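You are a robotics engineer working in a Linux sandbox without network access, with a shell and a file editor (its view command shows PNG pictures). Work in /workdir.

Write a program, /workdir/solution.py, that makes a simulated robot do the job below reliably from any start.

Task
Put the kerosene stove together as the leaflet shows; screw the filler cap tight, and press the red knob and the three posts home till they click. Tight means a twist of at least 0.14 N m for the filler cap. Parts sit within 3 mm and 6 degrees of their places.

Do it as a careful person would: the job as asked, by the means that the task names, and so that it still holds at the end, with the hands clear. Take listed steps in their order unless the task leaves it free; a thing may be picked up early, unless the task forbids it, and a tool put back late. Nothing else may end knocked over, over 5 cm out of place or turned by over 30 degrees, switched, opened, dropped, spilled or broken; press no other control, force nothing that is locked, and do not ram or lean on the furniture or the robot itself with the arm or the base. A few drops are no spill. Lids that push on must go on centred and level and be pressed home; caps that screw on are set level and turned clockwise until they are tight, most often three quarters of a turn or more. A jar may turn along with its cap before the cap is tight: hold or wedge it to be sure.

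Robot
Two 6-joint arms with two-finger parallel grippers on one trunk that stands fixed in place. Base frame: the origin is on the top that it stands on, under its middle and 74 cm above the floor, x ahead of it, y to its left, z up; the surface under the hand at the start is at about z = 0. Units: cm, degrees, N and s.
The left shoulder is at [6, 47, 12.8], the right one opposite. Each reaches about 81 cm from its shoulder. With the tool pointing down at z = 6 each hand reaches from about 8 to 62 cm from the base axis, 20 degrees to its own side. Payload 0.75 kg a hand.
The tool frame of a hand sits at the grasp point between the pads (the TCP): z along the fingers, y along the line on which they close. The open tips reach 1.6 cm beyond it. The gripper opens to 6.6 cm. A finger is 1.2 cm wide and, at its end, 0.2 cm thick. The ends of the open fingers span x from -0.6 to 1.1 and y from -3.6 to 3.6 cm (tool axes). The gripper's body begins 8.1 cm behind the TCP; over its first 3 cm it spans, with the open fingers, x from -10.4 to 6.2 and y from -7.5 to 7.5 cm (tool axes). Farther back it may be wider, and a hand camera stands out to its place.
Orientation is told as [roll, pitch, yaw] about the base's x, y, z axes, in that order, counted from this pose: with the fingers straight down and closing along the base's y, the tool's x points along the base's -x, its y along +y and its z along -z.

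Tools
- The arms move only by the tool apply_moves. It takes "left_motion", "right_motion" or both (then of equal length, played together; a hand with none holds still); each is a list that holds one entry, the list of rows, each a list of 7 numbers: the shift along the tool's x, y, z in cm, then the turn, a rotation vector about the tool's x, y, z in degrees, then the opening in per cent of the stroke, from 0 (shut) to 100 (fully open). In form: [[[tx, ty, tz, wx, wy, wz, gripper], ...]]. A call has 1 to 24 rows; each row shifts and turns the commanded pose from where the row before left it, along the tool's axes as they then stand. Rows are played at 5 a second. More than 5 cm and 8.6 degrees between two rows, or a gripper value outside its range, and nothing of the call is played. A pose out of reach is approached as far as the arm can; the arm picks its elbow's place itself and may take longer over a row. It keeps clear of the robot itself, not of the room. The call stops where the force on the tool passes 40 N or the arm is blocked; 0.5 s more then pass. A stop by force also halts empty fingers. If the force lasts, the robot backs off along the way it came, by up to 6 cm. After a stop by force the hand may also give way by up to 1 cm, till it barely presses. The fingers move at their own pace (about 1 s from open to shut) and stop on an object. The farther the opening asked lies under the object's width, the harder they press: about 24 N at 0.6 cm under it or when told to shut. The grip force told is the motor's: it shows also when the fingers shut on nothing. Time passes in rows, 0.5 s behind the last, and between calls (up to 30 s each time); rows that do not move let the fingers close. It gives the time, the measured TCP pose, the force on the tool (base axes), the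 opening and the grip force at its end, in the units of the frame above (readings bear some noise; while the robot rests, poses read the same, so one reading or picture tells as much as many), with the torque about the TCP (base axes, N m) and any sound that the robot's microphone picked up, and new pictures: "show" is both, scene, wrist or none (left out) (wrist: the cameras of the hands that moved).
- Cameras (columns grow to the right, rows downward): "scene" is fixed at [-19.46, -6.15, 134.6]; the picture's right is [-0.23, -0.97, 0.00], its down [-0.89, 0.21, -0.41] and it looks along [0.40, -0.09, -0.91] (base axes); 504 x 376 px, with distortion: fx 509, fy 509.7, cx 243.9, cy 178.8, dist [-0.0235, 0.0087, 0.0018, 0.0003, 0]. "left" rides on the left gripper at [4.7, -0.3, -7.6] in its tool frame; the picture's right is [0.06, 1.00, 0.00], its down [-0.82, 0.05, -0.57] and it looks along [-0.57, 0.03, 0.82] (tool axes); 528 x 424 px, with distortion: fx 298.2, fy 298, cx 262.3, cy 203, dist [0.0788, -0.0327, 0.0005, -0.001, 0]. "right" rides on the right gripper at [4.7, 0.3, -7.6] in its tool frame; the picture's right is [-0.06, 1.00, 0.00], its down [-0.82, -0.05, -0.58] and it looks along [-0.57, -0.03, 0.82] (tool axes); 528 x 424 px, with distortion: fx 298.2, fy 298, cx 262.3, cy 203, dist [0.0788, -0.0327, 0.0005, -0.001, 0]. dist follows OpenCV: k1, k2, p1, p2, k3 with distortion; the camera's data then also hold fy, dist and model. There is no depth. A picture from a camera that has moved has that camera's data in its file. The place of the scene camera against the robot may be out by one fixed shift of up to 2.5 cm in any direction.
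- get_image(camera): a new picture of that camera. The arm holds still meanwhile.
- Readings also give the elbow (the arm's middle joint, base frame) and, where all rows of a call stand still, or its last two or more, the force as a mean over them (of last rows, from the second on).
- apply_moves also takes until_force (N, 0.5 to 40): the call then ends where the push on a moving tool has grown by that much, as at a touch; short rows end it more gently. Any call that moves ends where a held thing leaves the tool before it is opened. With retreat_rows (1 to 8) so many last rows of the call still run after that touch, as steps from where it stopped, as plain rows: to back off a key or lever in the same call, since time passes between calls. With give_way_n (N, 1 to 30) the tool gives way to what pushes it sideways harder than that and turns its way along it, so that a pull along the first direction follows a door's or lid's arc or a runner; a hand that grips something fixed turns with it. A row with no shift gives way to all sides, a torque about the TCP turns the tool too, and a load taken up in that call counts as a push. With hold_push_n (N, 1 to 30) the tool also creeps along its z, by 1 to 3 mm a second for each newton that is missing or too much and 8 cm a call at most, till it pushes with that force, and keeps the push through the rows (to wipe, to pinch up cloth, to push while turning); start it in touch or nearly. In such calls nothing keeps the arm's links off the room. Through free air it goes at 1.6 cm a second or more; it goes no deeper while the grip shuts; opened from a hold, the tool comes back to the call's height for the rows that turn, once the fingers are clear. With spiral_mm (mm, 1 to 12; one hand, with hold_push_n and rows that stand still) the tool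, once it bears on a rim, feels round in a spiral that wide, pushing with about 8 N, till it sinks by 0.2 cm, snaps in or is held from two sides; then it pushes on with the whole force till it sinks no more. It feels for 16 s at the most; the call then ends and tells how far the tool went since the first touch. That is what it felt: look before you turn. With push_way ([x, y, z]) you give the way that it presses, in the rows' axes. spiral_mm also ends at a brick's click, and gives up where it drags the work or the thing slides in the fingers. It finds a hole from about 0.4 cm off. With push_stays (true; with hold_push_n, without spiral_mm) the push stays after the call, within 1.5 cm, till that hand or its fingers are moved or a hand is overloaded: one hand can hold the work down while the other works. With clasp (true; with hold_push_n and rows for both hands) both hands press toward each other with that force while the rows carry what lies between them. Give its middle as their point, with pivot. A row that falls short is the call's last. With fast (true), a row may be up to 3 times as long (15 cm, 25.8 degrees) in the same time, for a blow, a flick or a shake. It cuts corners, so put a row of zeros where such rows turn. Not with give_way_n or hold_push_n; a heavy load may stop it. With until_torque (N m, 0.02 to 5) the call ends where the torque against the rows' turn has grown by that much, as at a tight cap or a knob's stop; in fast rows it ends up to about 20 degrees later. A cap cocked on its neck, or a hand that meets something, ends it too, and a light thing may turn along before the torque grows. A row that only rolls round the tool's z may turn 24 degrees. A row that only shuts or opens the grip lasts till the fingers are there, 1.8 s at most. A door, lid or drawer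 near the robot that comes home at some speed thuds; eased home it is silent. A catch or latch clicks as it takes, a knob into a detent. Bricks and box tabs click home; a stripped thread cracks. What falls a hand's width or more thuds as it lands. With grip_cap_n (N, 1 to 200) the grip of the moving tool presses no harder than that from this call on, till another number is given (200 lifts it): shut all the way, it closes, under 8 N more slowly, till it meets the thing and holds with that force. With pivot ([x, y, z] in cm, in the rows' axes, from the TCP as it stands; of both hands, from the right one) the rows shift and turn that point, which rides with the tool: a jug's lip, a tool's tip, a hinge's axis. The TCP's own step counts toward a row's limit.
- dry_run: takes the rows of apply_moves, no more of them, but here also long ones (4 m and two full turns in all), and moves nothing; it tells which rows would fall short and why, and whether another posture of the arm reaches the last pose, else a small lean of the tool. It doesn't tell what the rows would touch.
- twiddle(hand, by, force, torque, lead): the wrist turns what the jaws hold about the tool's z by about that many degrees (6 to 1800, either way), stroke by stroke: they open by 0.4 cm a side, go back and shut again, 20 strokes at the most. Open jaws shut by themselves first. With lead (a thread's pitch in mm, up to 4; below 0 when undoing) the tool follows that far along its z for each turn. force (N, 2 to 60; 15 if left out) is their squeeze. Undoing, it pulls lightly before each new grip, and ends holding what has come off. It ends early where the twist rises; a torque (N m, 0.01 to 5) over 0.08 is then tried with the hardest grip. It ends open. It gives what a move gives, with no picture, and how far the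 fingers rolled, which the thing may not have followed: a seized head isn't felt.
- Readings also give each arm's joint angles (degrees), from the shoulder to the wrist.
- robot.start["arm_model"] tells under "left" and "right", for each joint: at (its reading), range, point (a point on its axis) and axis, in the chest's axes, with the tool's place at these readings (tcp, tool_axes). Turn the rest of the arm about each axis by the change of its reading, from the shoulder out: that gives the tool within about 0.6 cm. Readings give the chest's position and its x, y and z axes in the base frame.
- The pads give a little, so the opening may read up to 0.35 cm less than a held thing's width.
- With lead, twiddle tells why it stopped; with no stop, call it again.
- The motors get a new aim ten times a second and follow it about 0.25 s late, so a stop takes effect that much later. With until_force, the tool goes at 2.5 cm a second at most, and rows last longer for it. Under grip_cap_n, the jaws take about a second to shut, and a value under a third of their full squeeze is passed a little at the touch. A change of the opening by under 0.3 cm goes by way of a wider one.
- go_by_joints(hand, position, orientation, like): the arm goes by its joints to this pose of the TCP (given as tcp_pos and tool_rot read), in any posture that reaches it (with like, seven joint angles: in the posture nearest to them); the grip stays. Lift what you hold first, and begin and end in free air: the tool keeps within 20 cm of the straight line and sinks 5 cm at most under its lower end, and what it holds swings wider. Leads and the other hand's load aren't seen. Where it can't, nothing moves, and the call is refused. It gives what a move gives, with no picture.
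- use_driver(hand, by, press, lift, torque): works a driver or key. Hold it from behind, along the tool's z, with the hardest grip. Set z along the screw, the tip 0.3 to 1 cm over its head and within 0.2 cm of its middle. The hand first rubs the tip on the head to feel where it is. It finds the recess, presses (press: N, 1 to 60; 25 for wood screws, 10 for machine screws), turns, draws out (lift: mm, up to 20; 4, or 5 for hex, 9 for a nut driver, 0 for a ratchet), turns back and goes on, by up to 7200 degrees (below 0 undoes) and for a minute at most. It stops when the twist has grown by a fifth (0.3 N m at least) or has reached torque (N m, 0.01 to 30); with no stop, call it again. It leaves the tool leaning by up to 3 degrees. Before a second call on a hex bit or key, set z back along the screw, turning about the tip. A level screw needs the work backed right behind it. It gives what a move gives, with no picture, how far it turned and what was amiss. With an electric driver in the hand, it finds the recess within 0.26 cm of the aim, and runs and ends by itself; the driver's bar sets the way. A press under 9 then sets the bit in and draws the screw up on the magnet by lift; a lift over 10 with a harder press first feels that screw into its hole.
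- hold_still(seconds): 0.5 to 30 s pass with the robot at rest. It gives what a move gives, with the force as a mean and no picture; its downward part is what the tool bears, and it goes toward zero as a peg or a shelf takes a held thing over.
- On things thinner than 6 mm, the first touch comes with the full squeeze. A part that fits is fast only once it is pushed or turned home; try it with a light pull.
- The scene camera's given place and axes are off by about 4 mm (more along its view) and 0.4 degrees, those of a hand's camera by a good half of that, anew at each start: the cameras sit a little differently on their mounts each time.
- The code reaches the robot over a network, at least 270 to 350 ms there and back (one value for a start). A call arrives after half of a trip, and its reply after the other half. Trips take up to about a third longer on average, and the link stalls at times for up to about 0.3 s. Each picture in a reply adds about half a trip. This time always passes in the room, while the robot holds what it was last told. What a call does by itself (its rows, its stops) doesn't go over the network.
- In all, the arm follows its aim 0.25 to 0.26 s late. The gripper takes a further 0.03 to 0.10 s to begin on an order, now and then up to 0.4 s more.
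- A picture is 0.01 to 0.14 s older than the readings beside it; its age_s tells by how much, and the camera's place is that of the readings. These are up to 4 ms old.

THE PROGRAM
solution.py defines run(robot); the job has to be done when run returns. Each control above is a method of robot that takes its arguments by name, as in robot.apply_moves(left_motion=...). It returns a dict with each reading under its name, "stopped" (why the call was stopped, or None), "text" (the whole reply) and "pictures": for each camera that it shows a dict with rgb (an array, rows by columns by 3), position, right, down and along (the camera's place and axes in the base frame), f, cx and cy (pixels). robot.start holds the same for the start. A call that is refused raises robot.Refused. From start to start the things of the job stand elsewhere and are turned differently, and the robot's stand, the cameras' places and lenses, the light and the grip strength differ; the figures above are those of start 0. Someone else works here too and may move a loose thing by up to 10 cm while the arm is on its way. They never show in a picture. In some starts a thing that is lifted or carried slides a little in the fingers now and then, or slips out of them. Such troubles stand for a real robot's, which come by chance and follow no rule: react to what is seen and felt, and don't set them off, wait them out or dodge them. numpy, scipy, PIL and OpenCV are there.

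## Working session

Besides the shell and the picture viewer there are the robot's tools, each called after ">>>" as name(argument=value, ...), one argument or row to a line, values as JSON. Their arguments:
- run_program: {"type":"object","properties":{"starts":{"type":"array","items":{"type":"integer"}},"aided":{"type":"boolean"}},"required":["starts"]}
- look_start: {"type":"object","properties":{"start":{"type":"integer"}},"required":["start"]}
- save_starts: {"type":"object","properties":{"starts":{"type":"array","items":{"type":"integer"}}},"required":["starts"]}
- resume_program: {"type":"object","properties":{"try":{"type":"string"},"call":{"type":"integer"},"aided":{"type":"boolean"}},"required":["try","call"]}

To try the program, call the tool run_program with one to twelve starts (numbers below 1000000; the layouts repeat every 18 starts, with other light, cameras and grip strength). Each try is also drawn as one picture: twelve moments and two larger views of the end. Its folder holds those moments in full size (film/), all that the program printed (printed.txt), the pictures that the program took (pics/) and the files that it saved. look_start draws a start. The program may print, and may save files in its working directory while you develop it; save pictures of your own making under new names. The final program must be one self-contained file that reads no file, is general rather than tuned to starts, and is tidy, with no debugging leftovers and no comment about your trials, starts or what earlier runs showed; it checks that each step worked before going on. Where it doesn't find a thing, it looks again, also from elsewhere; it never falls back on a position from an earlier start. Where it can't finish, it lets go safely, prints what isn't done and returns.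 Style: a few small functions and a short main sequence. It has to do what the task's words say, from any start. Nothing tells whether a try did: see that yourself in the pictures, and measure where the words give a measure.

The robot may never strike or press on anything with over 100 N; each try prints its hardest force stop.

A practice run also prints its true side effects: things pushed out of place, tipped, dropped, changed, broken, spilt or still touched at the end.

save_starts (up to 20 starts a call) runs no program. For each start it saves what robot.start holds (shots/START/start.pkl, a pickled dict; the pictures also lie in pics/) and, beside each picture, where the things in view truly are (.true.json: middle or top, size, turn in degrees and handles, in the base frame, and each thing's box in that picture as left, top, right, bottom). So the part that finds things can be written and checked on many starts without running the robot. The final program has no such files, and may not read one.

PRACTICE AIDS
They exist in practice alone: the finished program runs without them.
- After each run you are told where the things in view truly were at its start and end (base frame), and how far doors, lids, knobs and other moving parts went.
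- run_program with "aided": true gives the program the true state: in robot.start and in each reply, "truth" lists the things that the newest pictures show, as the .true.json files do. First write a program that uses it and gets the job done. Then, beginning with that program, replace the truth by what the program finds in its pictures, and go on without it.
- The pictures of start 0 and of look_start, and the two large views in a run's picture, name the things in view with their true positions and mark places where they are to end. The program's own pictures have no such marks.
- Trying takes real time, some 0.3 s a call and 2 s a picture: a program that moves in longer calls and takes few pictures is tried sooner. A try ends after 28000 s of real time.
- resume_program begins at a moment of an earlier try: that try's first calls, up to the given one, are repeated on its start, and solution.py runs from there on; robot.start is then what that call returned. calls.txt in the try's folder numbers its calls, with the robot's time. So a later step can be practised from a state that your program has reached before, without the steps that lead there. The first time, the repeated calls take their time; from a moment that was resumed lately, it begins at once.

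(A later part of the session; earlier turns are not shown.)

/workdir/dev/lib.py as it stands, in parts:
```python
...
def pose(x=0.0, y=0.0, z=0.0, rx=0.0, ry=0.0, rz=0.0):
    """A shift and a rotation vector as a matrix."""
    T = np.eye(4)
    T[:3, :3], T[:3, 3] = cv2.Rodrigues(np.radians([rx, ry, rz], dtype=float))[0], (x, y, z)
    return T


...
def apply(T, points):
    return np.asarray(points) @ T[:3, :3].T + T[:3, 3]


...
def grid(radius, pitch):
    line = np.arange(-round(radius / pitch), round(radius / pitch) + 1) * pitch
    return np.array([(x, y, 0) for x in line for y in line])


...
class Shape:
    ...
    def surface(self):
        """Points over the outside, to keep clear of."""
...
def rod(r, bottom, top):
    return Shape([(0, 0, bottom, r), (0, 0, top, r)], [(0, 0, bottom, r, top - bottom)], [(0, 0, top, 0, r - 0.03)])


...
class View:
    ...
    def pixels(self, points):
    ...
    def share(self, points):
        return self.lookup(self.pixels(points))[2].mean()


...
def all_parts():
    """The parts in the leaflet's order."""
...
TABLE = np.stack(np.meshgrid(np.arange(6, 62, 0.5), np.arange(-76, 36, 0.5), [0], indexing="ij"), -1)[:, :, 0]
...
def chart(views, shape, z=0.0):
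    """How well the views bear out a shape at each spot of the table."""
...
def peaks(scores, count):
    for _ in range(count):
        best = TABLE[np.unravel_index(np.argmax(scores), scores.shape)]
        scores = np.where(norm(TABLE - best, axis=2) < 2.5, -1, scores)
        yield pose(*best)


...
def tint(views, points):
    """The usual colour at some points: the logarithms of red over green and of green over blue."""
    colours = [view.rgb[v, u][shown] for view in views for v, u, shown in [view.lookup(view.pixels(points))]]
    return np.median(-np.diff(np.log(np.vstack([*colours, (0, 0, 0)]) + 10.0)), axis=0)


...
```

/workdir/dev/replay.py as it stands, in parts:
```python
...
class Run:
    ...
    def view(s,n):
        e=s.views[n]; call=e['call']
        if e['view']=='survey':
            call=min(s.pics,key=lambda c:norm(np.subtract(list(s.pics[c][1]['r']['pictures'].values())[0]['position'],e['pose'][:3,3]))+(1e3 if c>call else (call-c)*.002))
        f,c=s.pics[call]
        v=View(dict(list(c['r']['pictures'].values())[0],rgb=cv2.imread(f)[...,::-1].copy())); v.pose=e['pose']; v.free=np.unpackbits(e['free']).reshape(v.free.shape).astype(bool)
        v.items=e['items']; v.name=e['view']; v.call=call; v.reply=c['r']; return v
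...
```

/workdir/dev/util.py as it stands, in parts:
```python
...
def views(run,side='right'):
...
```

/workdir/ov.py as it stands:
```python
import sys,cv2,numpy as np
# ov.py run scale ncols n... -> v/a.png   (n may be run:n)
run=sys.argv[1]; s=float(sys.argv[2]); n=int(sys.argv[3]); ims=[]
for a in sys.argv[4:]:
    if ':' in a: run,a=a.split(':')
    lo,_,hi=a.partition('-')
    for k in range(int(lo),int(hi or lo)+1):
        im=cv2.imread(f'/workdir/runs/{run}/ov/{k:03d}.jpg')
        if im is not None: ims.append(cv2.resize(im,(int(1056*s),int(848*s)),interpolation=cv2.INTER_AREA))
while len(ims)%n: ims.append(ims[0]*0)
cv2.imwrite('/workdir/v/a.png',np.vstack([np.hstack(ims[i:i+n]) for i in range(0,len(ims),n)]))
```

```bash
cd /workdir && for s in 37 38 40; do echo "== $s"; grep -v "   play\|view \|fits\|adjust\|survey\|trim" runs/012_start$s/log.txt | awk '/CHECKPOINT.*cap/{p=1} p' | cut -c1-170 | sed 's/np.float64//g' | head -42; done
```

```text
== 37
[123 241] CHECKPOINT 123 cap
[123 241] grasp cap cost 10.0 lean 40.0 heading -56.0 [ 13.55 -34.7    0.  ]
[127 251] found 0.54 67 [-0.04  0.02 -0.01  0.   -0.    0.  ]
[129 254] at grip [ 0.08  0.02 -0.05 -0.17  0.45 -0.05]
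[130 256] closed 2.69 29.7 moved [-0.02 -0.01  0.02  0.06 -0.2   0.08]
[134 264] load 0.65 37 [-0.02  0.01 -0.    0.06  0.41 -0.1 ] first 0.65
[134 264] stove 0.51 468 [ 0.15 -0.09  0.08  0.02  0.05 -0.28]
[136 266] load 0.67 37 [-0.01  0.    0.01  0.02  0.2  -0.03] first 0.67
[136 266] stove 0.47 395 [ 0.03 -0.    0.08  0.    0.02 -0.22]
[138 269] load 0.66 37 [ 0.01 -0.   -0.02  0.05 -0.13 -0.07] first 0.66
[138 269] stove 0.41 256 [-0.01  0.02  0.07 -0.01  0.02  0.2 ]
[139 271] lower -0.1 1 rel [ 0.    0.03  0.06  0.12 -0.25  0.2 ] F [-4.3, -2.2, 8.9] w 2.69
[143 277] stove 0.53 550 [ 0.01 -0.07  0.03 -0.01  0.04  0.39]
[143 277] check 0.61 58 [ 0.02  0.02  0.07 -0.29 -0.75 -0.  ]
[143 277] truth [('stove tank', 29.9, -23.6, 0.0, 0, -90.0)]
[150 294] twist -113.31 [0.01, 0.03, 0.05, 0.01] [0.1, -0.2, 0.4] 6.6
[152 297] miss [ 0.03  0.11  0.09 -0.19 -0.06  0.14]
[159 310] twist 116.89 [0.04, 0.06, 0.05, 0.08] [-1.0, 0.2, 3.2] 2.61
[162 316] miss [-0.1   0.13  0.38 -0.38 -0.57 -0.06]
[169 330] twist 116.53 [0.06, 0.07, 0.11, 0.07] [-0.2, 0.4, 2.6] 2.62
[172 336] miss [ 0.01  0.12  0.5  -0.18 -0.38 -0.07]
[179 350] twist 116.68 [0.07, 0.06, 0.08, 0.1] [-2.6, 0.8, 3.4] 2.66
[182 356] miss [-0.02  0.05  0.62 -0.58 -0.46 -0.16]
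[189 370] twist 116.77 [0.06, 0.03, 0.09, 0.09] [-1.8, 0.0, 5.3] 2.63
[192 376] miss [-0.    0.03  0.77 -0.38 -0.27 -0.08]
[195 381]   >> apply_moves stopped in row 5 (right hand): the torque grew by the amount asked; the commanded pose is now the measured one
[199 387] twist -70.9 [0.32, 0.27, 0.41, 0.21] [1.7, -3.8, 3.0] 2.44
[203 393] twist -38.71 [0.23, 0.26, 0.18, 0.09] [0.3, -5.0, 7.1] 1.87
[206 398] stove 0.27 204 [-0.01  0.8   0.   -0.    0.01 -0.1 ]
[206 398] TROUBLE the stove is not where it was
[412 742] real 683.44 cpu 121.28
== 38
[84 161] CHECKPOINT 84 cap
[84 161] grasp cap cost 7.45 lean 8.0 heading 45.0 [ 15.61 -35.24   0.  ]
[87 167] found 0.64 63 [ 0.12  0.07 -0.    0.    0.    0.  ]
[89 171] at grip [-0.11 -0.01  0.07 -0.06  0.02  0.07]
[90 172] closed 2.7 21.9 moved [ 0.01 -0.01  0.01 -0.    0.   -0.  ]
[94 180] load 0.62 31 [-0.01 -0.02 -0.01 -0.08  0.22 -0.04] first 0.62
[94 180] stove 0.57 328 [ 0.18 -0.    0.02 -0.    0.03  0.12]
[96 183] load 0.63 31 [-0.   -0.    0.01 -0.09 -0.01 -0.03] first 0.63
[96 183] stove 0.57 241 [0.02 0.04 0.04 0.01 0.02 0.02]
[98 186] load 0.63 31 [-0.01  0.    0.   -0.1   0.29 -0.02] first 0.63
[98 186] stove 0.5 181 [-0.01 -0.02  0.05  0.01  0.01  0.05]
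[100 189] lower -0.1 1 rel [-0.    0.02  0.11 -0.18  0.92  0.01] F [0.9, -0.9, 9.0] w 2.7
[104 195] stove 0.62 455 [-0.02 -0.02  0.04  0.01  0.01  0.03]
[104 195] check 0.75 62 [ 0.01  0.01  0.08  0.14  0.17 -0.  ]
[104 195] truth [('stove tank', 32.2, -23.6, 0.0, 0, -89.0), ('filler cap', 28.1, -16.8, 5.9, 0, 52.0)]
[110 208] twist -113.38 [0.04, 0.07, 0.01, 0.06] [1.4, 2.1, -1.2] 6.6
[112 211] miss [ 0.01 -0.06 -0.03  0.02  0.   -0.01]
[119 225] twist 116.66 [0.09, 0.08, 0.07, 0.08] [-0.4, -1.0, 2.5] 2.7
[122 231] miss [ 0.09 -0.02  0.16 -0.09  0.19 -0.03]
[129 245] twist 117.04 [0.07, 0.09, 0.06, 0.07] [-0.9, 0.9, 1.9] 2.63
[132 252] miss [-0.05 -0.    0.33 -0.06 -0.11  0.06]
[139 265] twist 116.79 [0.11, 0.13, 0.11, 0.09] [0.2, -1.4, 4.0] 2.66
[142 271] miss [-0.04 -0.05  0.49  0.06 -0.22 -0.24]
[149 285] twist 116.5 [0.09, 0.09, 0.11, 0.09] [0.2, -0.6, 3.8] 2.7
[152 291] miss [-0.07  0.03  0.66 -0.02 -0.33 -0.05]
[155 296]   >> apply_moves stopped in row 4 (right hand): the torque grew by the amount asked; the commanded pose is now the measured one
[159 302] twist -70.48 [0.3, 0.2, 0.13, 0.23] [0.8, -3.9, 3.0] 2.58
[163 308] twist -38.75 [0.28, 0.19, 0.25, 0.1] [0.6, -5.0, 3.6] 1.36
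[166 312] stove 0.39 197 [ 0.06  0.86 -0.   -0.01  0.   -0.16]
[166 312] check 0.65 66 [ 0.21  0.05  0.15 -0.02  1.07  0.  ]
[166 312] truth [('stove tank', 32.1, -22.8, 0.0, 0, -92.0), ('filler cap', 28.4, -15.8, 5.3, 0, 49.0)]
[166 312] CHECKPOINT 166 tube
[166 312] grasp tube cost 4.88 lean 24.0 heading 89.13 [10.75 -4.67  0.5 ]
[170 321] rack 0.34 462 [ 0.13  0.29  0.03 -0.01  0.01 -0.59]
[170 321] found 0.61 57 [ 0.26 -0.21  0.03 -0.26 -0.52  0.  ]
[170 321] TROUBLE the tube is not where it was
[209 379] grasp tube cost 4.82 lean 24.0 heading 88.93 [10.77 -4.66  0.5 ]
[213 395] rack 0.35 455 [-0.06  0.52  0.01  0.01  0.   -0.27]
[213 395] found 0.43 57 [ 0.5  -0.18  0.01 -0.37 -0.44 -0.  ]
[213 395] TROUBLE the tube is not where it was
[252 453] grasp tube cost 4.9 lean 24.0 heading 89.16 [10.74 -4.59  0.5 ]
[256 470] rack 0.35 446 [ 0.1   0.32  0.02 -0.    0.   -0.53]
== 40
[84 151] CHECKPOINT 84 cap
[84 151] grasp cap cost 1.89 lean 8.0 heading 60.0 [ 18.14 -23.7    0.  ]
[87 157] found 0.56 66 [ 0.04 -0.08 -0.01 -0.   -0.    0.  ]
[89 160] at grip [-0.05 -0.01  0.01  0.01 -0.07  0.2 ]
[90 162] closed 2.7 26.1 moved [ 0.01 -0.01  0.01  0.05  0.01  0.3 ]
[94 169] load 0.67 34 [-0.02 -0.    0.06  0.07 -0.45 -0.02] first 0.67
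[94 169] stove 0.59 407 [ 0.09  0.06  0.   -0.01  0.   -0.09]
[96 172] load 0.7 34 [-0.01 -0.    0.04  0.04 -0.02 -0.01] first 0.7
[96 172] stove 0.54 279 [-0.02  0.    0.01  0.    0.   -0.03]
[98 174] load 0.67 34 [-0.01 -0.    0.03 -0.05 -0.12  0.01] first 0.67
[98 174] stove 0.5 197 [-0.02  0.01  0.03  0.01 -0.   -0.07]
[102 180] lower -0.1 1 rel [ 0.03 -0.03 -0.05  0.08 -0.12  0.02] F [-0.2, 0.3, 8.0] w 2.7
[106 186] stove 0.57 496 [ 0.02 -0.01  0.01 -0.01  0.01  0.22]
[106 186] check 0.61 66 [ 0.02 -0.   -0.02 -0.04  0.01  0.  ]
[106 186] truth [('stove tank', 33.0, -18.0, 0.0, 0, -90.0)]
[112 198] twist -113.58 [0.06, 0.04, 0.05, 0.03] [-1.2, -1.1, 0.4] 6.6
[114 202] miss [ 0.   -0.01  0.05 -0.2  -0.05 -0.36]
[121 214] twist 116.19 [0.08, 0.04, 0.07, 0.08] [-0.6, -0.8, 2.6] 2.63
[124 221] miss [-0.    0.07  0.34 -0.12 -0.35 -0.15]
[131 234] twist 116.0 [0.06, 0.08, 0.08, 0.07] [-1.9, -2.2, 3.9] 2.67
[134 240] miss [ 0.1   0.09  0.53 -0.42 -0.25  0.16]
[141 252] twist 116.61 [0.08, 0.06, 0.07, 0.09] [-1.6, -1.0, 4.0] 2.69
[144 259] miss [ 0.02  0.09  0.65 -0.22 -0.14 -0.03]
[151 272] twist 116.69 [0.08, 0.08, 0.07, 0.09] [-1.7, -2.3, 5.4] 2.63
[154 278] miss [ 0.01 -0.05  0.87 -0.23 -0.24 -0.03]
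[157 282]   >> apply_moves stopped in row 6 (right hand): the torque grew by the amount asked; the commanded pose is now the measured one
[161 288] twist -60.34 [0.25, 0.25, 0.65, 0.22] [0.1, -5.8, 1.4] 2.33
[165 294]   >> apply_moves stopped in row 3 (right hand): the held thing left the tool; the commanded pose is now the measured one
[165 294] twist -27.66 [0.32, 0.18, 0.15, 0.07] [-1.0, -1.1, 2.1] 0.0
[168 299] stove 0.29 251 [ 0.01  1.07  0.01  0.    0.01 -0.1 ]
[168 299] TROUBLE the stove is not where it was
[374 627] real 566.53 cpu 90.94
```

```bash
cd /workdir && for s in 39 41 42; do echo "== $s"; grep "survey [ckrs]\|grasp\|dry_run\|TROUBLE" runs/012_start$s/log.txt | grep -v view | cut -c1-260 | head -14; done; echo == 43;  grep -v "   play\|view.*survey\|fits\|trim" runs/012_start43/log.txt | awk '/CHECKPOINT.*narrow/{p=1} p' | cut -c1-170 | head -22; grep -v "   play\|view\|fits" runs/012_start43/log.txt | awk '/grasp knob/{p=1} p' | cut -c1-150 | head -40 | grep "lower\|TROUBLE\|heard"; grep -B14 "caught" runs/012_start43/log.txt | grep -v "   play" | cut -c1-150
```

```text
== 39
[62 96] survey ring (array([ 41.89, -39.73]), -1)
[62 96] survey rack (array([29.02,  3.87]), -5)
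[62 96] survey shield (array([ 22.05, -56.84]), 0)
[62 96] survey spreader (array([ 49.09, -14.51]), 0)
[62 96] survey cap None
[62 96] survey knob None
[96 165] survey ring (array([ 41.91, -39.74]), -1)
[96 165] survey rack (array([29.07,  3.89]), -5)
[96 165] survey shield (array([ 22.08, -56.85]), 0)
[96 165] survey spreader (array([ 49.11, -14.52]), 4)
[96 165] survey cap None
[96 165] survey knob (array([ 27.19, -39.73]), 0)
[96 165] TROUBLE the knob is out of reach
[100 177] TROUBLE the knob is out of reach
== 41
[62 100] survey ring (array([ 42.08, -41.78]), 0)
[62 100] survey rack (array([21.93,  7.34]), -19)
[62 100] survey shield (array([ 21.63, -57.45]), 0)
[62 100] survey spreader (array([ 49.61, -21.52]), 0)
[62 100] survey cap None
[62 100] survey knob (array([ 26.29, -39.1 ]), 0)
[62 100] TROUBLE the knob is out of reach
[67 130] TROUBLE the knob is out of reach
[71 136] TROUBLE the knob is out of reach
[75 142] TROUBLE the knob is out of reach
[79 149] TROUBLE the knob is out of reach
[83 156] TROUBLE the knob is out of reach
== 42
[62 97] survey ring (array([ 40.69, -49.32]), 0)
[62 97] survey rack (array([21.68, -6.2 ]), 3)
[62 97] survey shield (array([ 20.66, -63.58]), 0)
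[62 97] survey spreader (array([ 48.42, -25.53]), 0)
[62 97] survey cap None
[62 97] survey knob (array([ 23.3 , -51.35]), 0)
[62 97] TROUBLE the knob is out of reach
[67 127] TROUBLE the knob is out of reach
[71 134] TROUBLE the knob is out of reach
[75 140] TROUBLE the knob is out of reach
[79 146] TROUBLE the knob is out of reach
[83 153] TROUBLE the knob is out of reach
== 43
[407 745] CHECKPOINT 407 narrow sleeve
[412 756] view 91 cal 0.45
[412 756] adjust [ 0.22 -1.73 -0.91  0.44  0.07 -0.07  0.01 -0.02 -0.07  0.43 -0.66  0.12] [42.17 16.64] 0.51 rms 0.16
[415 761] view 92 cal 0.48
[415 761] adjust [-0.19 -1.6  -0.99  1.85  0.47  0.16 -0.36 -0.19 -0.3   1.36  0.34 -0.3 ] [41.06 16.26] 1.32 rms 0.83
[418 768] view 93 cal 0.42
[421 772] view 94 cal 0.48
[421 772] adjust [-0.24 -1.17  1.41  4.41 -2.55 -0.48  0.01 -0.79 -1.59 -1.72  1.45  0.85] [40.7  15.16] 0.36 rms 0.95
[424 778] view 95 cal 0.46
[424 778] adjust [ 0.01 -0.13 -0.13  4.76 -1.67 -0.56  0.48 -0.39 -1.34 -0.88  1.19  1.01] [40.35 15.16] 2.83 rms 1.6
[427 783] view 96 cal 0.55
[427 783] adjust [-0.05 -0.21 -0.7   4.36 -0.26  0.29  0.54 -0.42 -0.5  -0.49 -0.15 -0.5 ] [40.25 15.72] -2.83 rms 2.4
[431 792] view 97 cal 0.72
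[431 792] adjust [-0.05 -0.48  0.01  3.98 -0.49  0.17  0.42 -0.32 -0.65 -0.24  0.21 -0.3 ] [40.25 16.03] -7.15 rms 2.31
[434 796] view 98 cal 0.68
[434 796] adjust [-0.04 -0.19 -0.12  3.95 -0.52  0.54  0.29 -0.41 -0.56 -0.22  0.02 -0.98] [40.35 15.97] -9.23 rms 2.31
[434 796] TROUBLE the narrow sleeve has moved or was not seen clearly
[472 851] survey tank (array([ 33.58, -18.23]), -2)
[472 851] survey ring (array([ 39.1 , -39.96]), 0)
[472 851] survey rack (array([19.62,  5.99]), -21)
[472 851] survey spreader (array([ 49.09, -22.48]), -4)
[472 851] survey narrow sleeve (array([40.35, 16.75]), 0)
[80 154] lower 0.5 0.0 rel [ 0.04  0.    0.57 -0.4  -0.47  0.37] F [0.8, 1.2, 3.7] w 2.45
[81 156] lower 0 4 rel [ 0.17  0.01  0.08 -0.32 -0.97  0.18] F [2.4, 4.2, 3.3] w 2.45
[82 157] lower 0 9 rel [ 0.16  0.06  0.   -0.32 -1.28  0.38] F [5.6, 6.9, 0.4] w 2.45
[83 158] lower 0 14 rel [ 0.19  0.07 -0.11 -0.33 -1.68  0.38] F [6.5, 7.4, 2.9] w 2.45
[83 158] TROUBLE the knob has not clicked
[95 175] lower 0.5 0.0 rel [ 0.11 -0.04  0.51 -0.08 -0.19 -0.3 ] F [0.4, 0.2, 2.4] w 2.45
[96 177] lower 0 4 rel [ 0.19  0.   -0.13  0.01 -0.39 -0.39] F [1.7, 1.9, 4.0] w 2.45
[97 178] lower 0 9 rel [ 0.15 -0.   -0.18  0.   -0.59 -0.39] F [5.6, 6.3, 3.3] w 2.45
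[98 179]   >> apply_moves heard: snap
[98 179] lower 0 14 rel [ 0.13  0.02 -0.26 -0.   -0.69 -0.39] F [6.4, 7.1, 2.3] w 2.45
[310 574] load 0.5 42 [-0.12 -0.01 -0.04  0.12 -0.78 -0.07] first 0.5
[310 574] stove 0.53 620 [ 0.08 -0.01 -0.05 -0.01  0.01  0.22]
[310 574] view 68 tube 0.53 620
[312 577] load 0.51 44 [-0.03 -0.01 -0.03  0.31  0.15 -0.2 ] first 0.51
[312 577] stove 0.54 446 [-0.   -0.01 -0.06 -0.    0.   -0.03]
[312 577] view 69 tube 0.54 446
[314 580] load 0.46 43 [-0.05  0.01 -0.02 -0.36  0.01  0.23] first 0.46
[314 580] stove 0.53 379 [ 0.02  0.03 -0.07 -0.03  0.03 -0.1 ]
[314 580] view 70 tube 0.53 379
[314 580] trim [ 0.02 -0.02 -0.01] tilt [0.14 0.09] z 2.35
[315 583] lower 1.25 0.0 rel [ 0.03 -0.05  1.51  0.13 -0.01  0.25] F [-0.5, -0.5, 5.0] w 1.06
[315 583] TROUBLE the tube has caught on a rim
```

View /workdir/runs/012_start38/film.png

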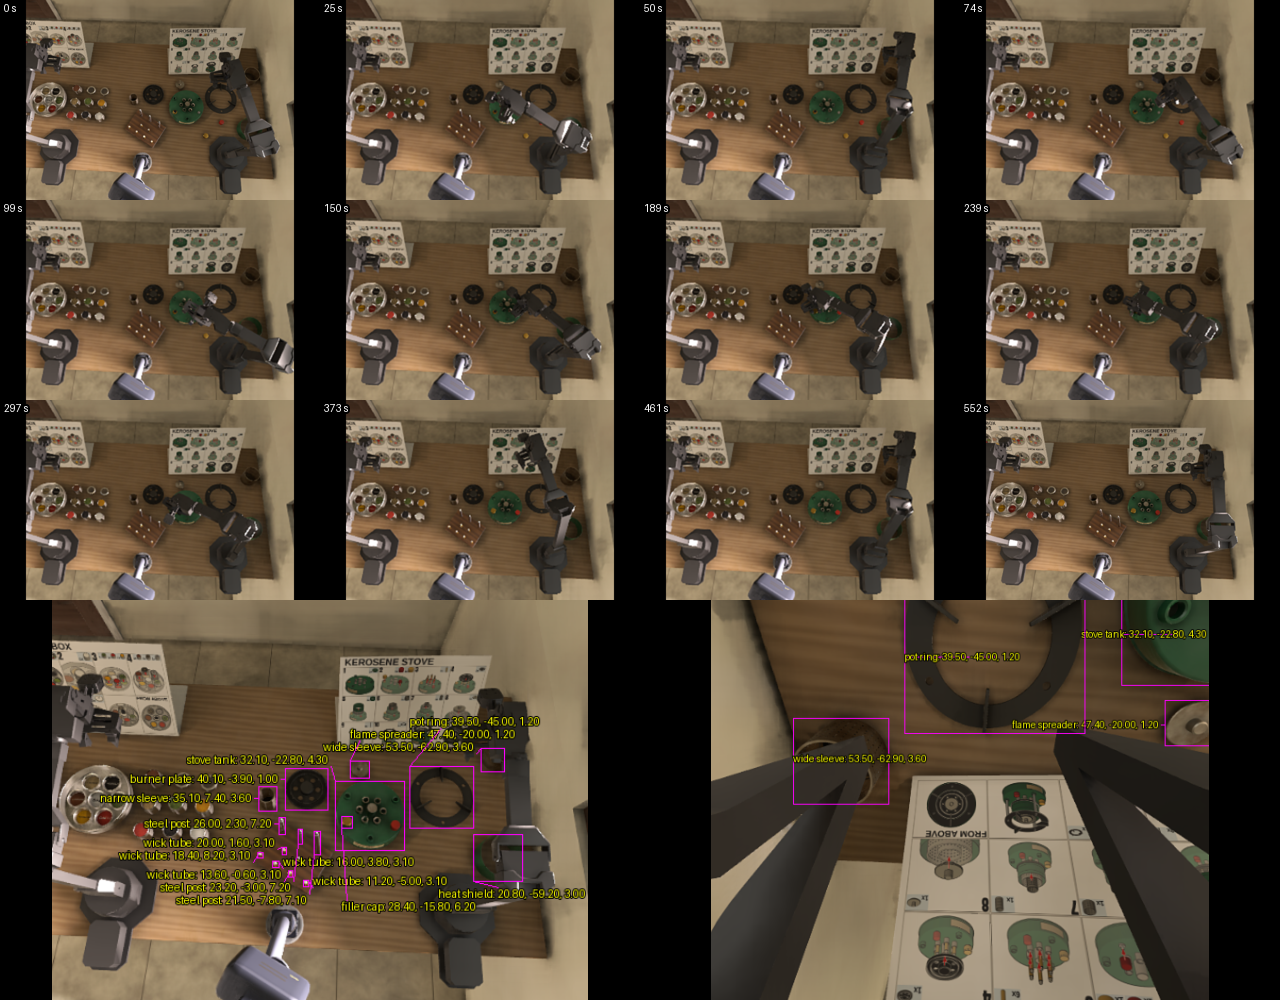

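```bash
cd /workdir/dev && cat > t10.py <<'EOF'
from replay import *
R=Run('012_start38'); last=None
for e in R.log:
    if 'r' in e and e['r'].get('pictures') and e['call']<175:
        p=[(t['centre'],t['tilt']) for t in e['r']['truth'] if t['name']=='steel post' and t['centre'][1]<-6]
        if p and p!=last: print(e['call'],p); last=p
        elif p: print(e['call'],end=' ')
for name in ('012_start39','012_start41','012_start42'):
    R=Run(name); ns=[n for n,e in R.views.items() if e['view']=='survey'][:11]; views=[R.view(n) for n in ns]
    truth=[t['centre'] for e in R.log if 'r' in e and e['r'].get('truth') for t in e['r']['truth'] if 'cap' in t['name']][0]
    shape=all_parts()[1].shape; sc=chart(views,shape); wood=tint(views, TABLE[20:70:4, 30:170:4]); print(name,truth,'wood',wood)
    i=np.argsort(norm(TABLE-(*truth[:2],0),axis=2).ravel())[:40]; j=i[np.argmax(sc.ravel()[i])]; T=pose(*TABLE.reshape(-1,3)[j])
    print('  at truth',T[:2,3],sc.ravel()[j],'round',tint(views, apply(T, rod(3.4, 0, 0).surface())),'top',tint(views, apply(T, grid(0.6, 0.3) + (0, 0, 1.8)))-wood)
    print('  peaks',[(P[:2,3].tolist(),round(float(sc[int((P[0,3]-6)*2),int((P[1,3]+76)*2)]),2)) for P in peaks(sc,6)])
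EOF
python3 t10.py; cd ..; python3 ov.py 012_start43 0.38 4 91-98
```

```text
7 [([19.8, -8.0, 7.2], 0)]
10 13 16 19 22 25 28 31 34 37 40 43 46 49 52 55 59 62 65 72 74 76 84 87 94 96 98 104 166 170 Traceback (most recent call last):
  File "/workdir/dev/t10.py", line 10, in <module>
    truth=[t['centre'] for e in R.log if 'r' in e and e['r'].get('truth') for t in e['r']['truth'] if 'cap' in t['name']][0]
          ~~~~~~~~~~~~~~~~~~~~~~~~~~~~~~~~~~~~~~~~~~~~~~~~~~~~~~~~~~~~~~~~~~~~~~~~~~~~~~~~~~~~~~~~~~~~~~~~~~~~~~~~~~~~~~~^^^
IndexError: list index out of range
```

View /workdir/v/a.png

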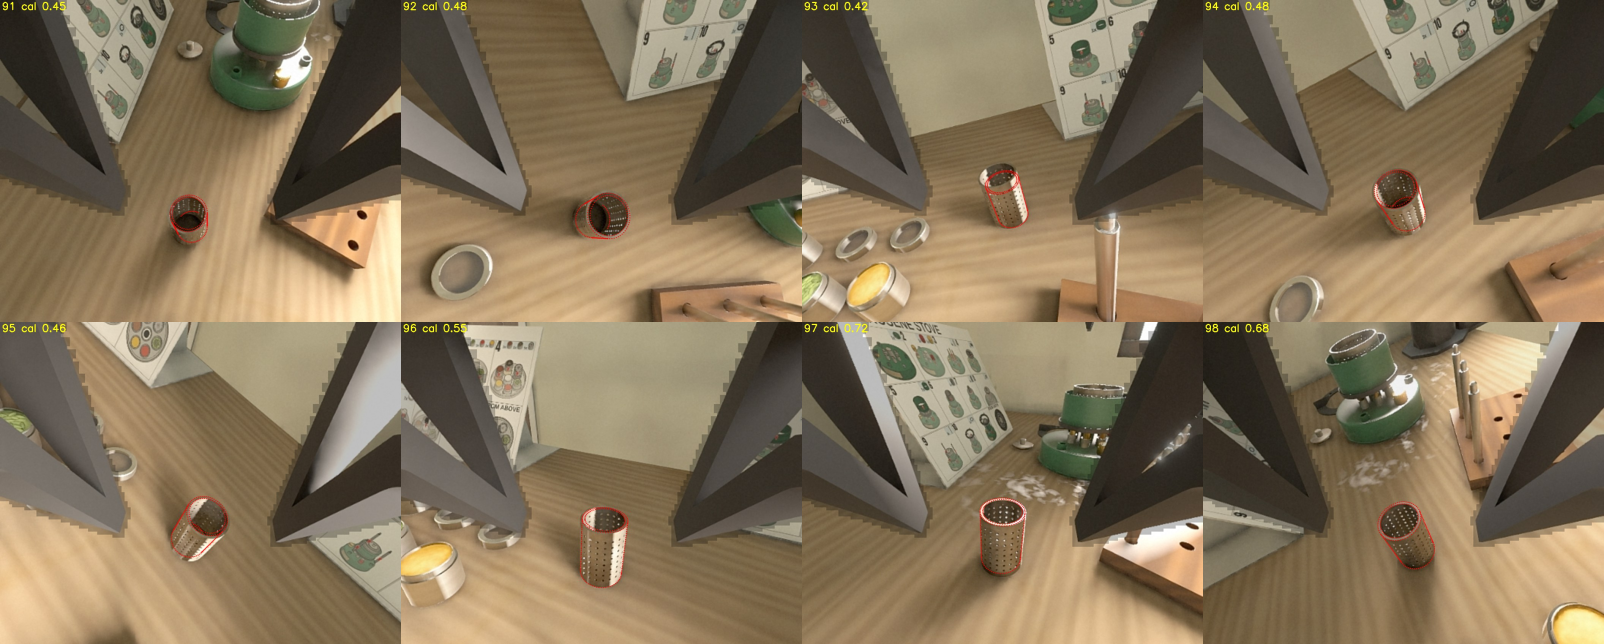

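```bash
cd /workdir/dev && cat > t10.py <<'EOF'
from replay import *
R=Run('012_start38'); last=None
for e in R.log:
    if 'r' in e and e['r'].get('pictures') and e['call']>165:
        p=[(t['centre'],t['tilt']) for t in e['r']['truth'] if t['name']=='steel post' and t['centre'][1]<-6]
        if p and p!=last: print(e['call'],p); last=p
        elif p: print(e['call'],end=' ')
print()
for name,truth in (('012_start39',(20.5,-35)),('012_start41',(19,-33)),('012_start42',(14.3,-35.4))):
    R=Run(name); ns=[n for n,e in R.views.items() if e['view']=='survey'][:11]; views=[R.view(n) for n in ns]
    shape=all_parts()[1].shape; sc=chart(views,shape); wood=tint(views, TABLE[20:70:4, 30:170:4]); print(name,truth,'wood',wood)
    i=np.argsort(norm(TABLE-(*truth[:2],0),axis=2).ravel())[:300]; j=i[np.argmax(sc.ravel()[i])]; T=pose(*TABLE.reshape(-1,3)[j])
    print('  at truth',T[:2,3],sc.ravel()[j],'round',tint(views, apply(T, rod(3.4, 0, 0).surface())),'top',tint(views, apply(T, grid(0.6, 0.3) + (0, 0, 1.8)))-wood)
    print('  peaks',[(P[:2,3].tolist(),round(float(sc[int((P[0,3]-6)*2),int((P[1,3]+76)*2)]),2)) for P in peaks(sc,6)])
EOF
python3 t10.py; cd ..; grep -B1 "survey cap" runs/012_start39/log.txt | head -2; grep "view.*pre tube" runs/012_start38/log.txt; sed -n '/CHECKPOINT 166/,/^\[177/p' runs/012_start38/log.txt | cut -c1-200
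```

```text
166 [([19.8, -8.0, 7.2], 0)]
170 179 182 185 188 191 194 197 200 203 206 209 213 222 225 228 231 234 237 240 243 246 249 252 256 265 [([20.9, -7.8, 7.1], 11)]
268 271 274 277 280 283 286 289 292 295 299 
012_start39 (20.5, -35) wood [0.17 0.32]
  at truth [ 20.5 -35. ] 0.5898302824640698 round [0.17 0.32] top [-0.17 -0.11]
  peaks [([20.5, -35.0], 0.59), ([27.5, -40.0], 0.52), ([59.5, -25.5], 0.3), ([26.5, -58.0], 0.25), ([46.0, 0.5], 0.24), ([30.5, -4.5], 0.24)]
012_start41 (19, -33) wood [0.2  0.33]
  at truth [ 16.5 -32.5] 0.5520460377086662 round [0.2  0.32] top [-0.19 -0.31]
  peaks [([26.5, -39.0], 0.6), ([16.5, -32.5], 0.55), ([58.5, -4.0], 0.26), ([58.0, -30.0], 0.25), ([41.0, 30.0], 0.24), ([44.5, 0.5], 0.24)]
012_start42 (14.3, -35.4) wood [0.2  0.38]
  at truth [ 14.5 -35.5] 0.5415466578885714 round [0.21 0.38] top [-0.13  0.11]
  peaks [([14.5, -35.5], 0.54), ([23.0, -51.5], 0.48), ([27.0, -2.0], 0.25), ([39.5, 29.0], 0.24), ([24.0, 23.5], 0.24), ([20.0, -14.5], 0.24)]
[62 96]    fits []
[62 96] survey cap None
[170 321] view 34 pre tube 0.61
[213 395] view 46 pre tube 0.43
[256 470] view 58 pre tube 0.59
[299 545] view 70 pre tube 0.60
[166 312] CHECKPOINT 166 tube
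[166 312] grasp tube cost 4.88 lean 24.0 heading 89.13 [10.75 -4.67  0.5 ]
[169 320]    play 15 miss [ 0.1  -0.38 -0.2   0.09  0.3   0.09] cm [-0.1   0.04  0.36] w 6.56 F [1.0, 0.9, 1.5]
[170 321] rack 0.34 462 [ 0.13  0.29  0.03 -0.01  0.01 -0.59]
[170 321] found 0.61 57 [ 0.26 -0.21  0.03 -0.26 -0.52  0.  ]
[170 321] view 34 pre tube 0.61
[170 321] TROUBLE the tube is not where it was
[171 323]    play 4 miss [ 0.13  0.1   0.03 -0.4   0.74  0.51] cm [-0.05 -0.24 -0.21] w 6.56 F [0.1, -0.4, -2.2]
[172 325]    play 1 miss [ 0.04 -0.04  0.01  0.04  0.13  0.11] cm [-0.05 -0.04  0.01] w 6.56 F [0.4, 1.8, -0.3]
[173 327]    play 1 miss [-0.26  0.26 -0.36  0.1  -0.1  -0.34] cm [0.2  0.12 0.03] w 6.6 F [2.8, 1.6, 1.6]
[175 329]    play 2 miss [ 0.05  0.18  0.12 -0.1  -0.25 -0.01] cm [ 0.1   0.   -0.17] w 6.6 F [4.0, 0.6, 1.9]
[178 337]    play 27 miss [-0.51 -0.26  0.41 -0.01  0.1  -0.33] cm [-0.27 -0.16 -0.03] w 6.56 F [-0.3, 0.4, -1.8]
[181 341]    play 6 miss [-0.18  0.21 -0.02  0.32 -0.23  0.05] cm [ 0.14  0.01 -0.12] w 6.56 F [-2.8, -0.7, -2.5]
[184 345]    play 6 miss [ 0.1  -0.1  -0.09 -0.03  0.34  0.13] cm [-0.12 -0.01  0.12] w 6.56 F [1.8, 0.9, 0.4]
[187 349]    play 6 miss [ 0.4   0.24 -0.01  0.04 -0.08  0.07] cm [-0.06  0.21 -0.12] w 6.56 F [0.9, 0.0, 1.3]
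[190 353]    play 6 miss [-0.09  0.19 -0.23  0.2   0.09 -0.02] cm [0.03 0.08 0.01] w 6.56 F [1.1, 2.1, 0.4]
[193 357]    play 6 miss [ 0.1  -0.11  0.24 -0.23 -0.28  0.12] cm [ 0.02 -0.   -0.08] w 6.56 F [1.0, 3.2, 2.1]
[196 362]    play 10 miss [ 0.23 -0.19  0.59  0.   -0.35 -0.01] cm [-0.18  0.   -0.15] w 6.56 F [-1.6, -6.0, -3.4]
[199 366]    play 5 miss [-0.15  0.15 -0.04 -0.01  0.25 -0.09] cm [ 0.08 -0.09 -0.09] w 6.56 F [-3.6, -5.4, -3.3]
[202 369]    play 5 miss [-0.11  0.03  0.25  0.12 -0.32  0.1 ] cm [ 0.08  0.01 -0.15] w 6.56 F [2.5, 2.3, 1.8]
[205 373]    play 7 miss [-0.28 -0.14 -0.61 -0.22  0.3  -0.2 ] cm [ 0.09 -0.28  0.4 ] w 6.56 F [-3.3, -1.9, -1.4]
[208 378]    play 8 miss [-0.39  0.46  0.45  0.3  -0.46 -0.13] cm [ 0.13 -0.23 -0.59] w 6.56 F [7.2, -0.8, 2.6]
[209 379]    fits [(0.6, 0.294, 32, -23)]
[209 379]    fits [(0.5, 0.254, 40, -4)]
[209 379]    fits [(0.5, 0.235, 20, -60)]
[209 379]    fits [(0.53, 0.238, 52, -63)]
[209 379]    fits [(0.51, 0.181, 35, 7)]
[209 379]    fits [(0.52, 0.203, 47, -21)]
[209 379]    fits [(0.55, 0.254, 39, -46)]
[209 379] survey tank (array([ 31.7 , -23.27]), -2)
[209 379] survey ring (array([ 38.75, -45.53]), 0)
[209 379]    fits [(0.48, 0.15, 18, -1), (0.48, 0.148, 18, -1), (0.45, 0.14, 18, 0), (0.27, 0.042, 15, 2)]
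[209 379] survey rack (array([18.5 , -0.56]), -31)
[209 379] survey plate (array([39.86, -4.31]), -2)
[209 379] survey shield (array([ 20.06, -59.56]), 0)
[209 379] survey wide sleeve (array([ 52.34, -63.46]), 0)
[209 379] survey spreader (array([ 46.82, -20.52]), 4)
[209 379] survey narrow sleeve (array([35.15,  7.04]), -4)
[209 379] view 35 survey
[209 379] view 36 survey
[209 379] view 37 survey
[209 379] view 38 survey
[209 379] view 39 survey
[209 379] view 40 survey
[209 379] view 41 survey
[209 379] view 42 survey
[209 379] view 43 survey
[209 379] view 44 survey
[209 379] view 45 survey
[209 379] grasp tube cost 4.82 lean 24.0 heading 88.93 [10.77 -4.66  0.5 ]
[212 394]    play 29 miss [ 0.06 -0.5   0.26  0.12  0.08 -0.17] cm [-0.09 -0.14  0.2 ] w 6.56 F [1.4, 0.7, 1.4]
[213 395] rack 0.35 455 [-0.06  0.52  0.01  0.01  0.   -0.27]
[213 395] found 0.43 57 [ 0.5  -0.18  0.01 -0.37 -0.44 -0.  ]
[213 395] view 46 pre tube 0.43
[213 395] TROUBLE the tube is not where it was
[214 398]    play 5 miss [-0.04  0.1  -0.11 -0.01  0.62  0.06] cm [-0.   -0.14 -0.09] w 6.56 F [0.0, -0.4, -2.4]
[215 400]    play 1 miss [ 0.06 -0.12  0.02 -0.5   0.29  0.24] cm [ 0.06 -0.12  0.02] w 6.56 F [0.5, -2.0, -1.5]
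[216 401]    play 1 miss [ 0.07 -0.46  0.08  0.2   0.08  0.1 ] cm [-0.17 -0.11  0.23] w 6.6 F [-3.0, -0.7, -1.3]
[218 403]    play 2 miss [-0.12  0.04 -0.27  0.1   0.07 -0.14] cm [0.05 0.03 0.11] w 6.6 F [-2.3, -0.3, -2.9]
[221 411]    play 27 miss [ 0.02  0.19 -0.47 -0.33  0.23  0.09] cm [ 0.06 -0.12  0.12] w 6.56 F [0.0, 0.2, -2.3]
[224 415]    play 6 miss [ 0.13  0.01 -0.29  0.13  0.03  0.06] cm [0.06 0.1  0.11] w 6.56 F [3.4, 0.6, 1.9]
[227 419]    play 6 miss [ 0.23 -0.14  0.14 -0.29 -0.24  0.22] cm [-0.    0.02 -0.02] w 6.56 F [1.6, 0.1, 1.5]
[230 423]    play 6 miss [ 0.06  0.22 -0.41  0.22  0.44  0.04] cm [-0.05  0.08  0.11] w 6.56 F [-0.4, -0.5, -1.1]
[233 427]    play 6 miss [-0.34 -0.23  0.18 -0.18 -0.1  -0.26] cm [ 0.15 -0.17  0.02] w 6.56 F [2.9, 3.3, 2.8]
[236 431]    play 6 miss [-0.11 -0.13 -0.17  0.19  0.26 -0.05] cm [-0.02 -0.08  0.16] w 6.56 F [0.7, -2.0, -0.9]
[239 436]    play 9 miss [ 0.18  0.05  0.37 -0.18 -0.17  0.18] cm [-0.08  0.01 -0.22] w 6.56 F [-1.5, -6.2, -3.6]
[242 440]    play 5 miss [-0.2  -0.07  0.25  0.1  -0.33 -0.11] cm [ 0.13 -0.02 -0.08] w 6.56 F [-0.1, -0.6, -1.7]
[245 444]    play 5 miss [-0.19  0.09 -0.03 -0.32  0.19 -0.14] cm [ 0.15 -0.21 -0.05] w 6.56 F [-2.8, -1.7, -2.0]
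[248 448]    play 7 miss [ 0.08  0.04  0.28  0.13 -0.37  0.19] cm [ 0.04  0.12 -0.18] w 6.56 F [-0.5, 0.1, -1.2]
[251 452]    play 8 miss [-0.06  0.08 -0.58 -0.02  0.56 -0.21] cm [-0.06 -0.04  0.23] w 6.56 F [-3.9, 1.2, -3.1]
[252 453]    fits [(0.59, 0.278, 32, -23)]
[252 453]    fits [(0.48, 0.241, 40, -4)]
[252 453]    fits [(0.5, 0.237, 20, -60)]
[252 453]    fits [(0.53, 0.235, 52, -63)]
[252 453]    fits [(0.51, 0.187, 35, 7)]
[252 453]    fits [(0.53, 0.213, 47, -21)]
[252 453]    fits [(0.54, 0.249, 39, -46)]
[252 453] survey tank (array([ 31.73, -23.22]), -2)
[252 453] survey ring (array([ 38.71, -45.55]), 0)
[252 453]    fits [(0.47, 0.143, 18, 0), (0.46, 0.142, 18, -1), (0.45, 0.138, 18, 0), (0.24, 0.032, 13, 9)]
[252 453] survey rack (array([18.45, -0.46]), -31)
[252 453] survey plate (array([39.84, -4.3 ]), -1)
[252 453] survey shield (array([ 20.06, -59.54]), -4)
[252 453] survey wide sleeve (array([ 52.36, -63.42]), 4)
[252 453] survey spreader (array([ 46.85, -20.51]), 0)
[252 453] survey narrow sleeve (array([35.14,  7.07]), 0)
[252 453] view 47 survey
[252 453] view 48 survey
[252 453] view 49 survey
[252 453] view 50 survey
[252 453] view 51 survey
[252 453] view 52 survey
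[252 453] view 53 survey
[252 453] view 54 survey
[252 453] view 55 survey
[252 453] view 56 survey
[252 453] view 57 survey
[252 453] grasp tube cost 4.9 lean 24.0 heading 89.16 [10.74 -4.59  0.5 ]
[255 469]    play 29 miss [ 0.14  0.24 -0.14  0.36  0.35 -0.24] cm [-0.19 -0.01 -0.13] w 6.56 F [0.2, -0.6, 2.1]
[256 470] rack 0.35 446 [ 0.1   0.32  0.02 -0.    0.   -0.53]
[256 470] found 0.59 57 [ 0.29 -0.2   0.02 -0.38 -0.8  -0.  ]
[256 470] view 58 pre tube 0.59
[256 470] TROUBLE the tube is not where it was
[257 473]    play 5 miss [-0.04  0.06  0.36 -0.57 -0.05  0.49] cm [ 0.15 -0.18 -0.28] w 6.56 F [0.2, -0.6, -2.0]
[258 474]    play 1 miss [ 0.   -0.07  0.05  0.24 -0.18 -0.09] cm [-0.05  0.04  0.05] w 6.56 F [-0.3, 3.2, 0.8]
[259 476]    play 1 miss [-0.18  0.26 -0.43  0.    0.18 -0.18] cm [0.12 0.11 0.07] w 6.6 F [1.5, -0.2, 1.2]
[261 478]    play 2 miss [-0.12 -0.05  0.26  0.1  -0.27 -0.14] cm [ 0.01  0.03 -0.11] w 6.6 F [3.7, 0.7, 1.9]
[264 486]    play 27 miss [-0.08 -0.05 -0.45 -0.3  -0.05 -0.08] cm [ 0.06 -0.16  0.19] w 6.56 F [-1.8, 0.1, -2.6]
[267 490]    play 6 miss [ 0.26  0.13 -0.24  0.03  0.07  0.03] cm [0.07 0.13 0.04] w 6.56 F [0.2, 0.4, 1.4]
[270 494]    play 6 miss [-0.23  0.05 -0.13 -0.09 -0.06 -0.02] cm [ 0.11 -0.11  0.02] w 6.56 F [3.7, 1.1, 2.4]
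[273 498]    play 6 miss [-0.05 -0.05  0.37  0.18  0.03  0.2 ] cm [-0.11 -0.05 -0.12] w 6.56 F [1.7, 1.1, 1.1]
[276 502]    play 6 miss [ 0.41 -0.05  0.14 -0.53 -0.54  0.07] cm [ 0.04  0.13 -0.1 ] w 6.56 F [1.2, 2.3, -0.4]
[279 506]    play 6 miss [ 0.15  0.11 -0.29  0.25  0.23  0.14] cm [-0.14  0.05  0.09] w 6.56 F [1.1, 0.5, 0.5]
[282 511]    play 9 miss [-0.05 -0.37  1.27 -0.14 -0.65 -0.34] cm [ 0.05 -0.15 -0.34] w 6.56 F [0.0, -2.3, -0.4]
[285 515]    play 5 miss [-0.08  0.12  0.13  0.12  0.11  0.12] cm [ 0.   -0.04 -0.15] w 6.56 F [-3.6, -5.3, -2.5]
[288 518]    play 5 miss [-0.28  0.07 -0.1  -0.1  -0.01 -0.06] cm [ 0.21 -0.15 -0.01] w 6.56 F [0.6, 0.8, 0.5]
[291 523]    play 7 miss [ 0.12  0.21 -0.4   0.03  0.65  0.19] cm [-0.12  0.06  0.05] w 6.56 F [-3.7, -1.0, -2.1]
[294 527]    play 8 miss [-0.28  0.4  -0.06  0.18 -0.39 -0.25] cm [ 0.21 -0.19 -0.3 ] w 6.56 F [4.8, 0.3, 2.5]
[295 528]    fits [(0.56, 0.269, 32, -23)]
[295 528]    fits [(0.49, 0.252, 40, -4)]
[295 528]    fits [(0.5, 0.238, 20, -60)]
[295 528]    fits [(0.55, 0.24, 52, -63)]
[295 528]    fits [(0.52, 0.18, 35, 7)]
[295 528]    fits [(0.53, 0.212, 47, -21)]
[295 528]    fits [(0.56, 0.262, 39, -46)]
[295 528] survey tank (array([ 31.73, -23.27]), -2)
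[295 528] survey ring (array([ 38.69, -45.56]), 0)
[295 528]    fits [(0.44, 0.127, 18, -1), (0.43, 0.125, 18, -1), (0.39, 0.111, 19, 0), (0.26, 0.04, 15, 2)]
[295 528] survey rack (array([18.46, -0.54]), -31)
[295 528] survey plate (array([39.8 , -4.35]), -3)
[295 528] survey shield (array([ 20.08, -59.52]), -8)
[295 528] survey wide sleeve (array([ 52.44, -63.44]), 4)
[295 528] survey spreader (array([ 46.8 , -20.59]), 4)
[295 528] survey narrow sleeve (array([35.11,  7.03]), 0)
[295 528] view 59 survey
[295 528] view 60 survey
[295 528] view 61 survey
[295 528] view 62 survey
[295 528] view 63 survey
[295 528] view 64 survey
[295 528] view 65 survey
[295 528] view 66 survey
[295 528] view 67 survey
[295 528] view 68 survey
[295 528] view 69 survey
[295 528] grasp tube cost 4.91 lean 24.0 heading 88.91 [10.73 -4.63  0.5 ]
[298 544]    play 29 miss [ 0.14 -0.67  0.73  0.21 -0.05  0.08] cm [-0.19 -0.34  0.05] w 6.56 F [0.2, -0.1, 2.4]
[299 545] rack 0.33 449 [ 0.15  0.21  0.02 -0.    0.   -0.35]
[299 545] found 0.6 57 [ 0.15 -0.21  0.02 -0.18  0.06  0.  ]
[299 545] view 70 pre tube 0.60
[299 545] TROUBLE the tube is not where it was
[301 552]    play 23 miss [ 0.06  0.02 -0.53 -0.1   0.37  0.  ] cm [ 0.01 -0.    0.26] w 6.56 F [-0.1, 0.5, -3.3]
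[301 552] real 499.72 cpu 64.73
```

```bash
cd /workdir/dev && cat > t10.py <<'EOF'
from replay import *
ims=[]
for name,xy in (('012_start39',(20.5,-35)),('012_start41',(16.5,-32.5)),('012_start42',(14.5,-35.5))):
    R=Run(name); ns=[n for n,e in R.views.items() if e['view']=='survey'][:11]; k=0
    for n in ns:
        v=R.view(n)
        if v.share(np.array([[*xy,1.8]])) and k<5:
            u,w=v.pixels(np.array([*xy,1.8])).astype(int); im=np.pad(v.rgb,((40,40),(40,40),(0,0)))[w:w+80,u:u+80,::-1]; ims.append(cv2.resize(im,None,fx=5.2,fy=5.2,interpolation=cv2.INTER_CUBIC)[:416,:416]); k+=1
    ims+=[ims[0]*0]*(5-k)
top=np.vstack([np.hstack(ims[i:i+5]) for i in (0,5,10)])
b=cv2.imread('/workdir/runs/012_start38/ov/034.jpg'); b=cv2.resize(b,(int(1056*1248/848),1248))
cv2.imwrite('/workdir/v/a.png',cv2.resize(np.hstack([top,b]),None,fx=.45,fy=.45,interpolation=cv2.INTER_AREA))
EOF
python3 t10.py
```

```text
(no output)
```

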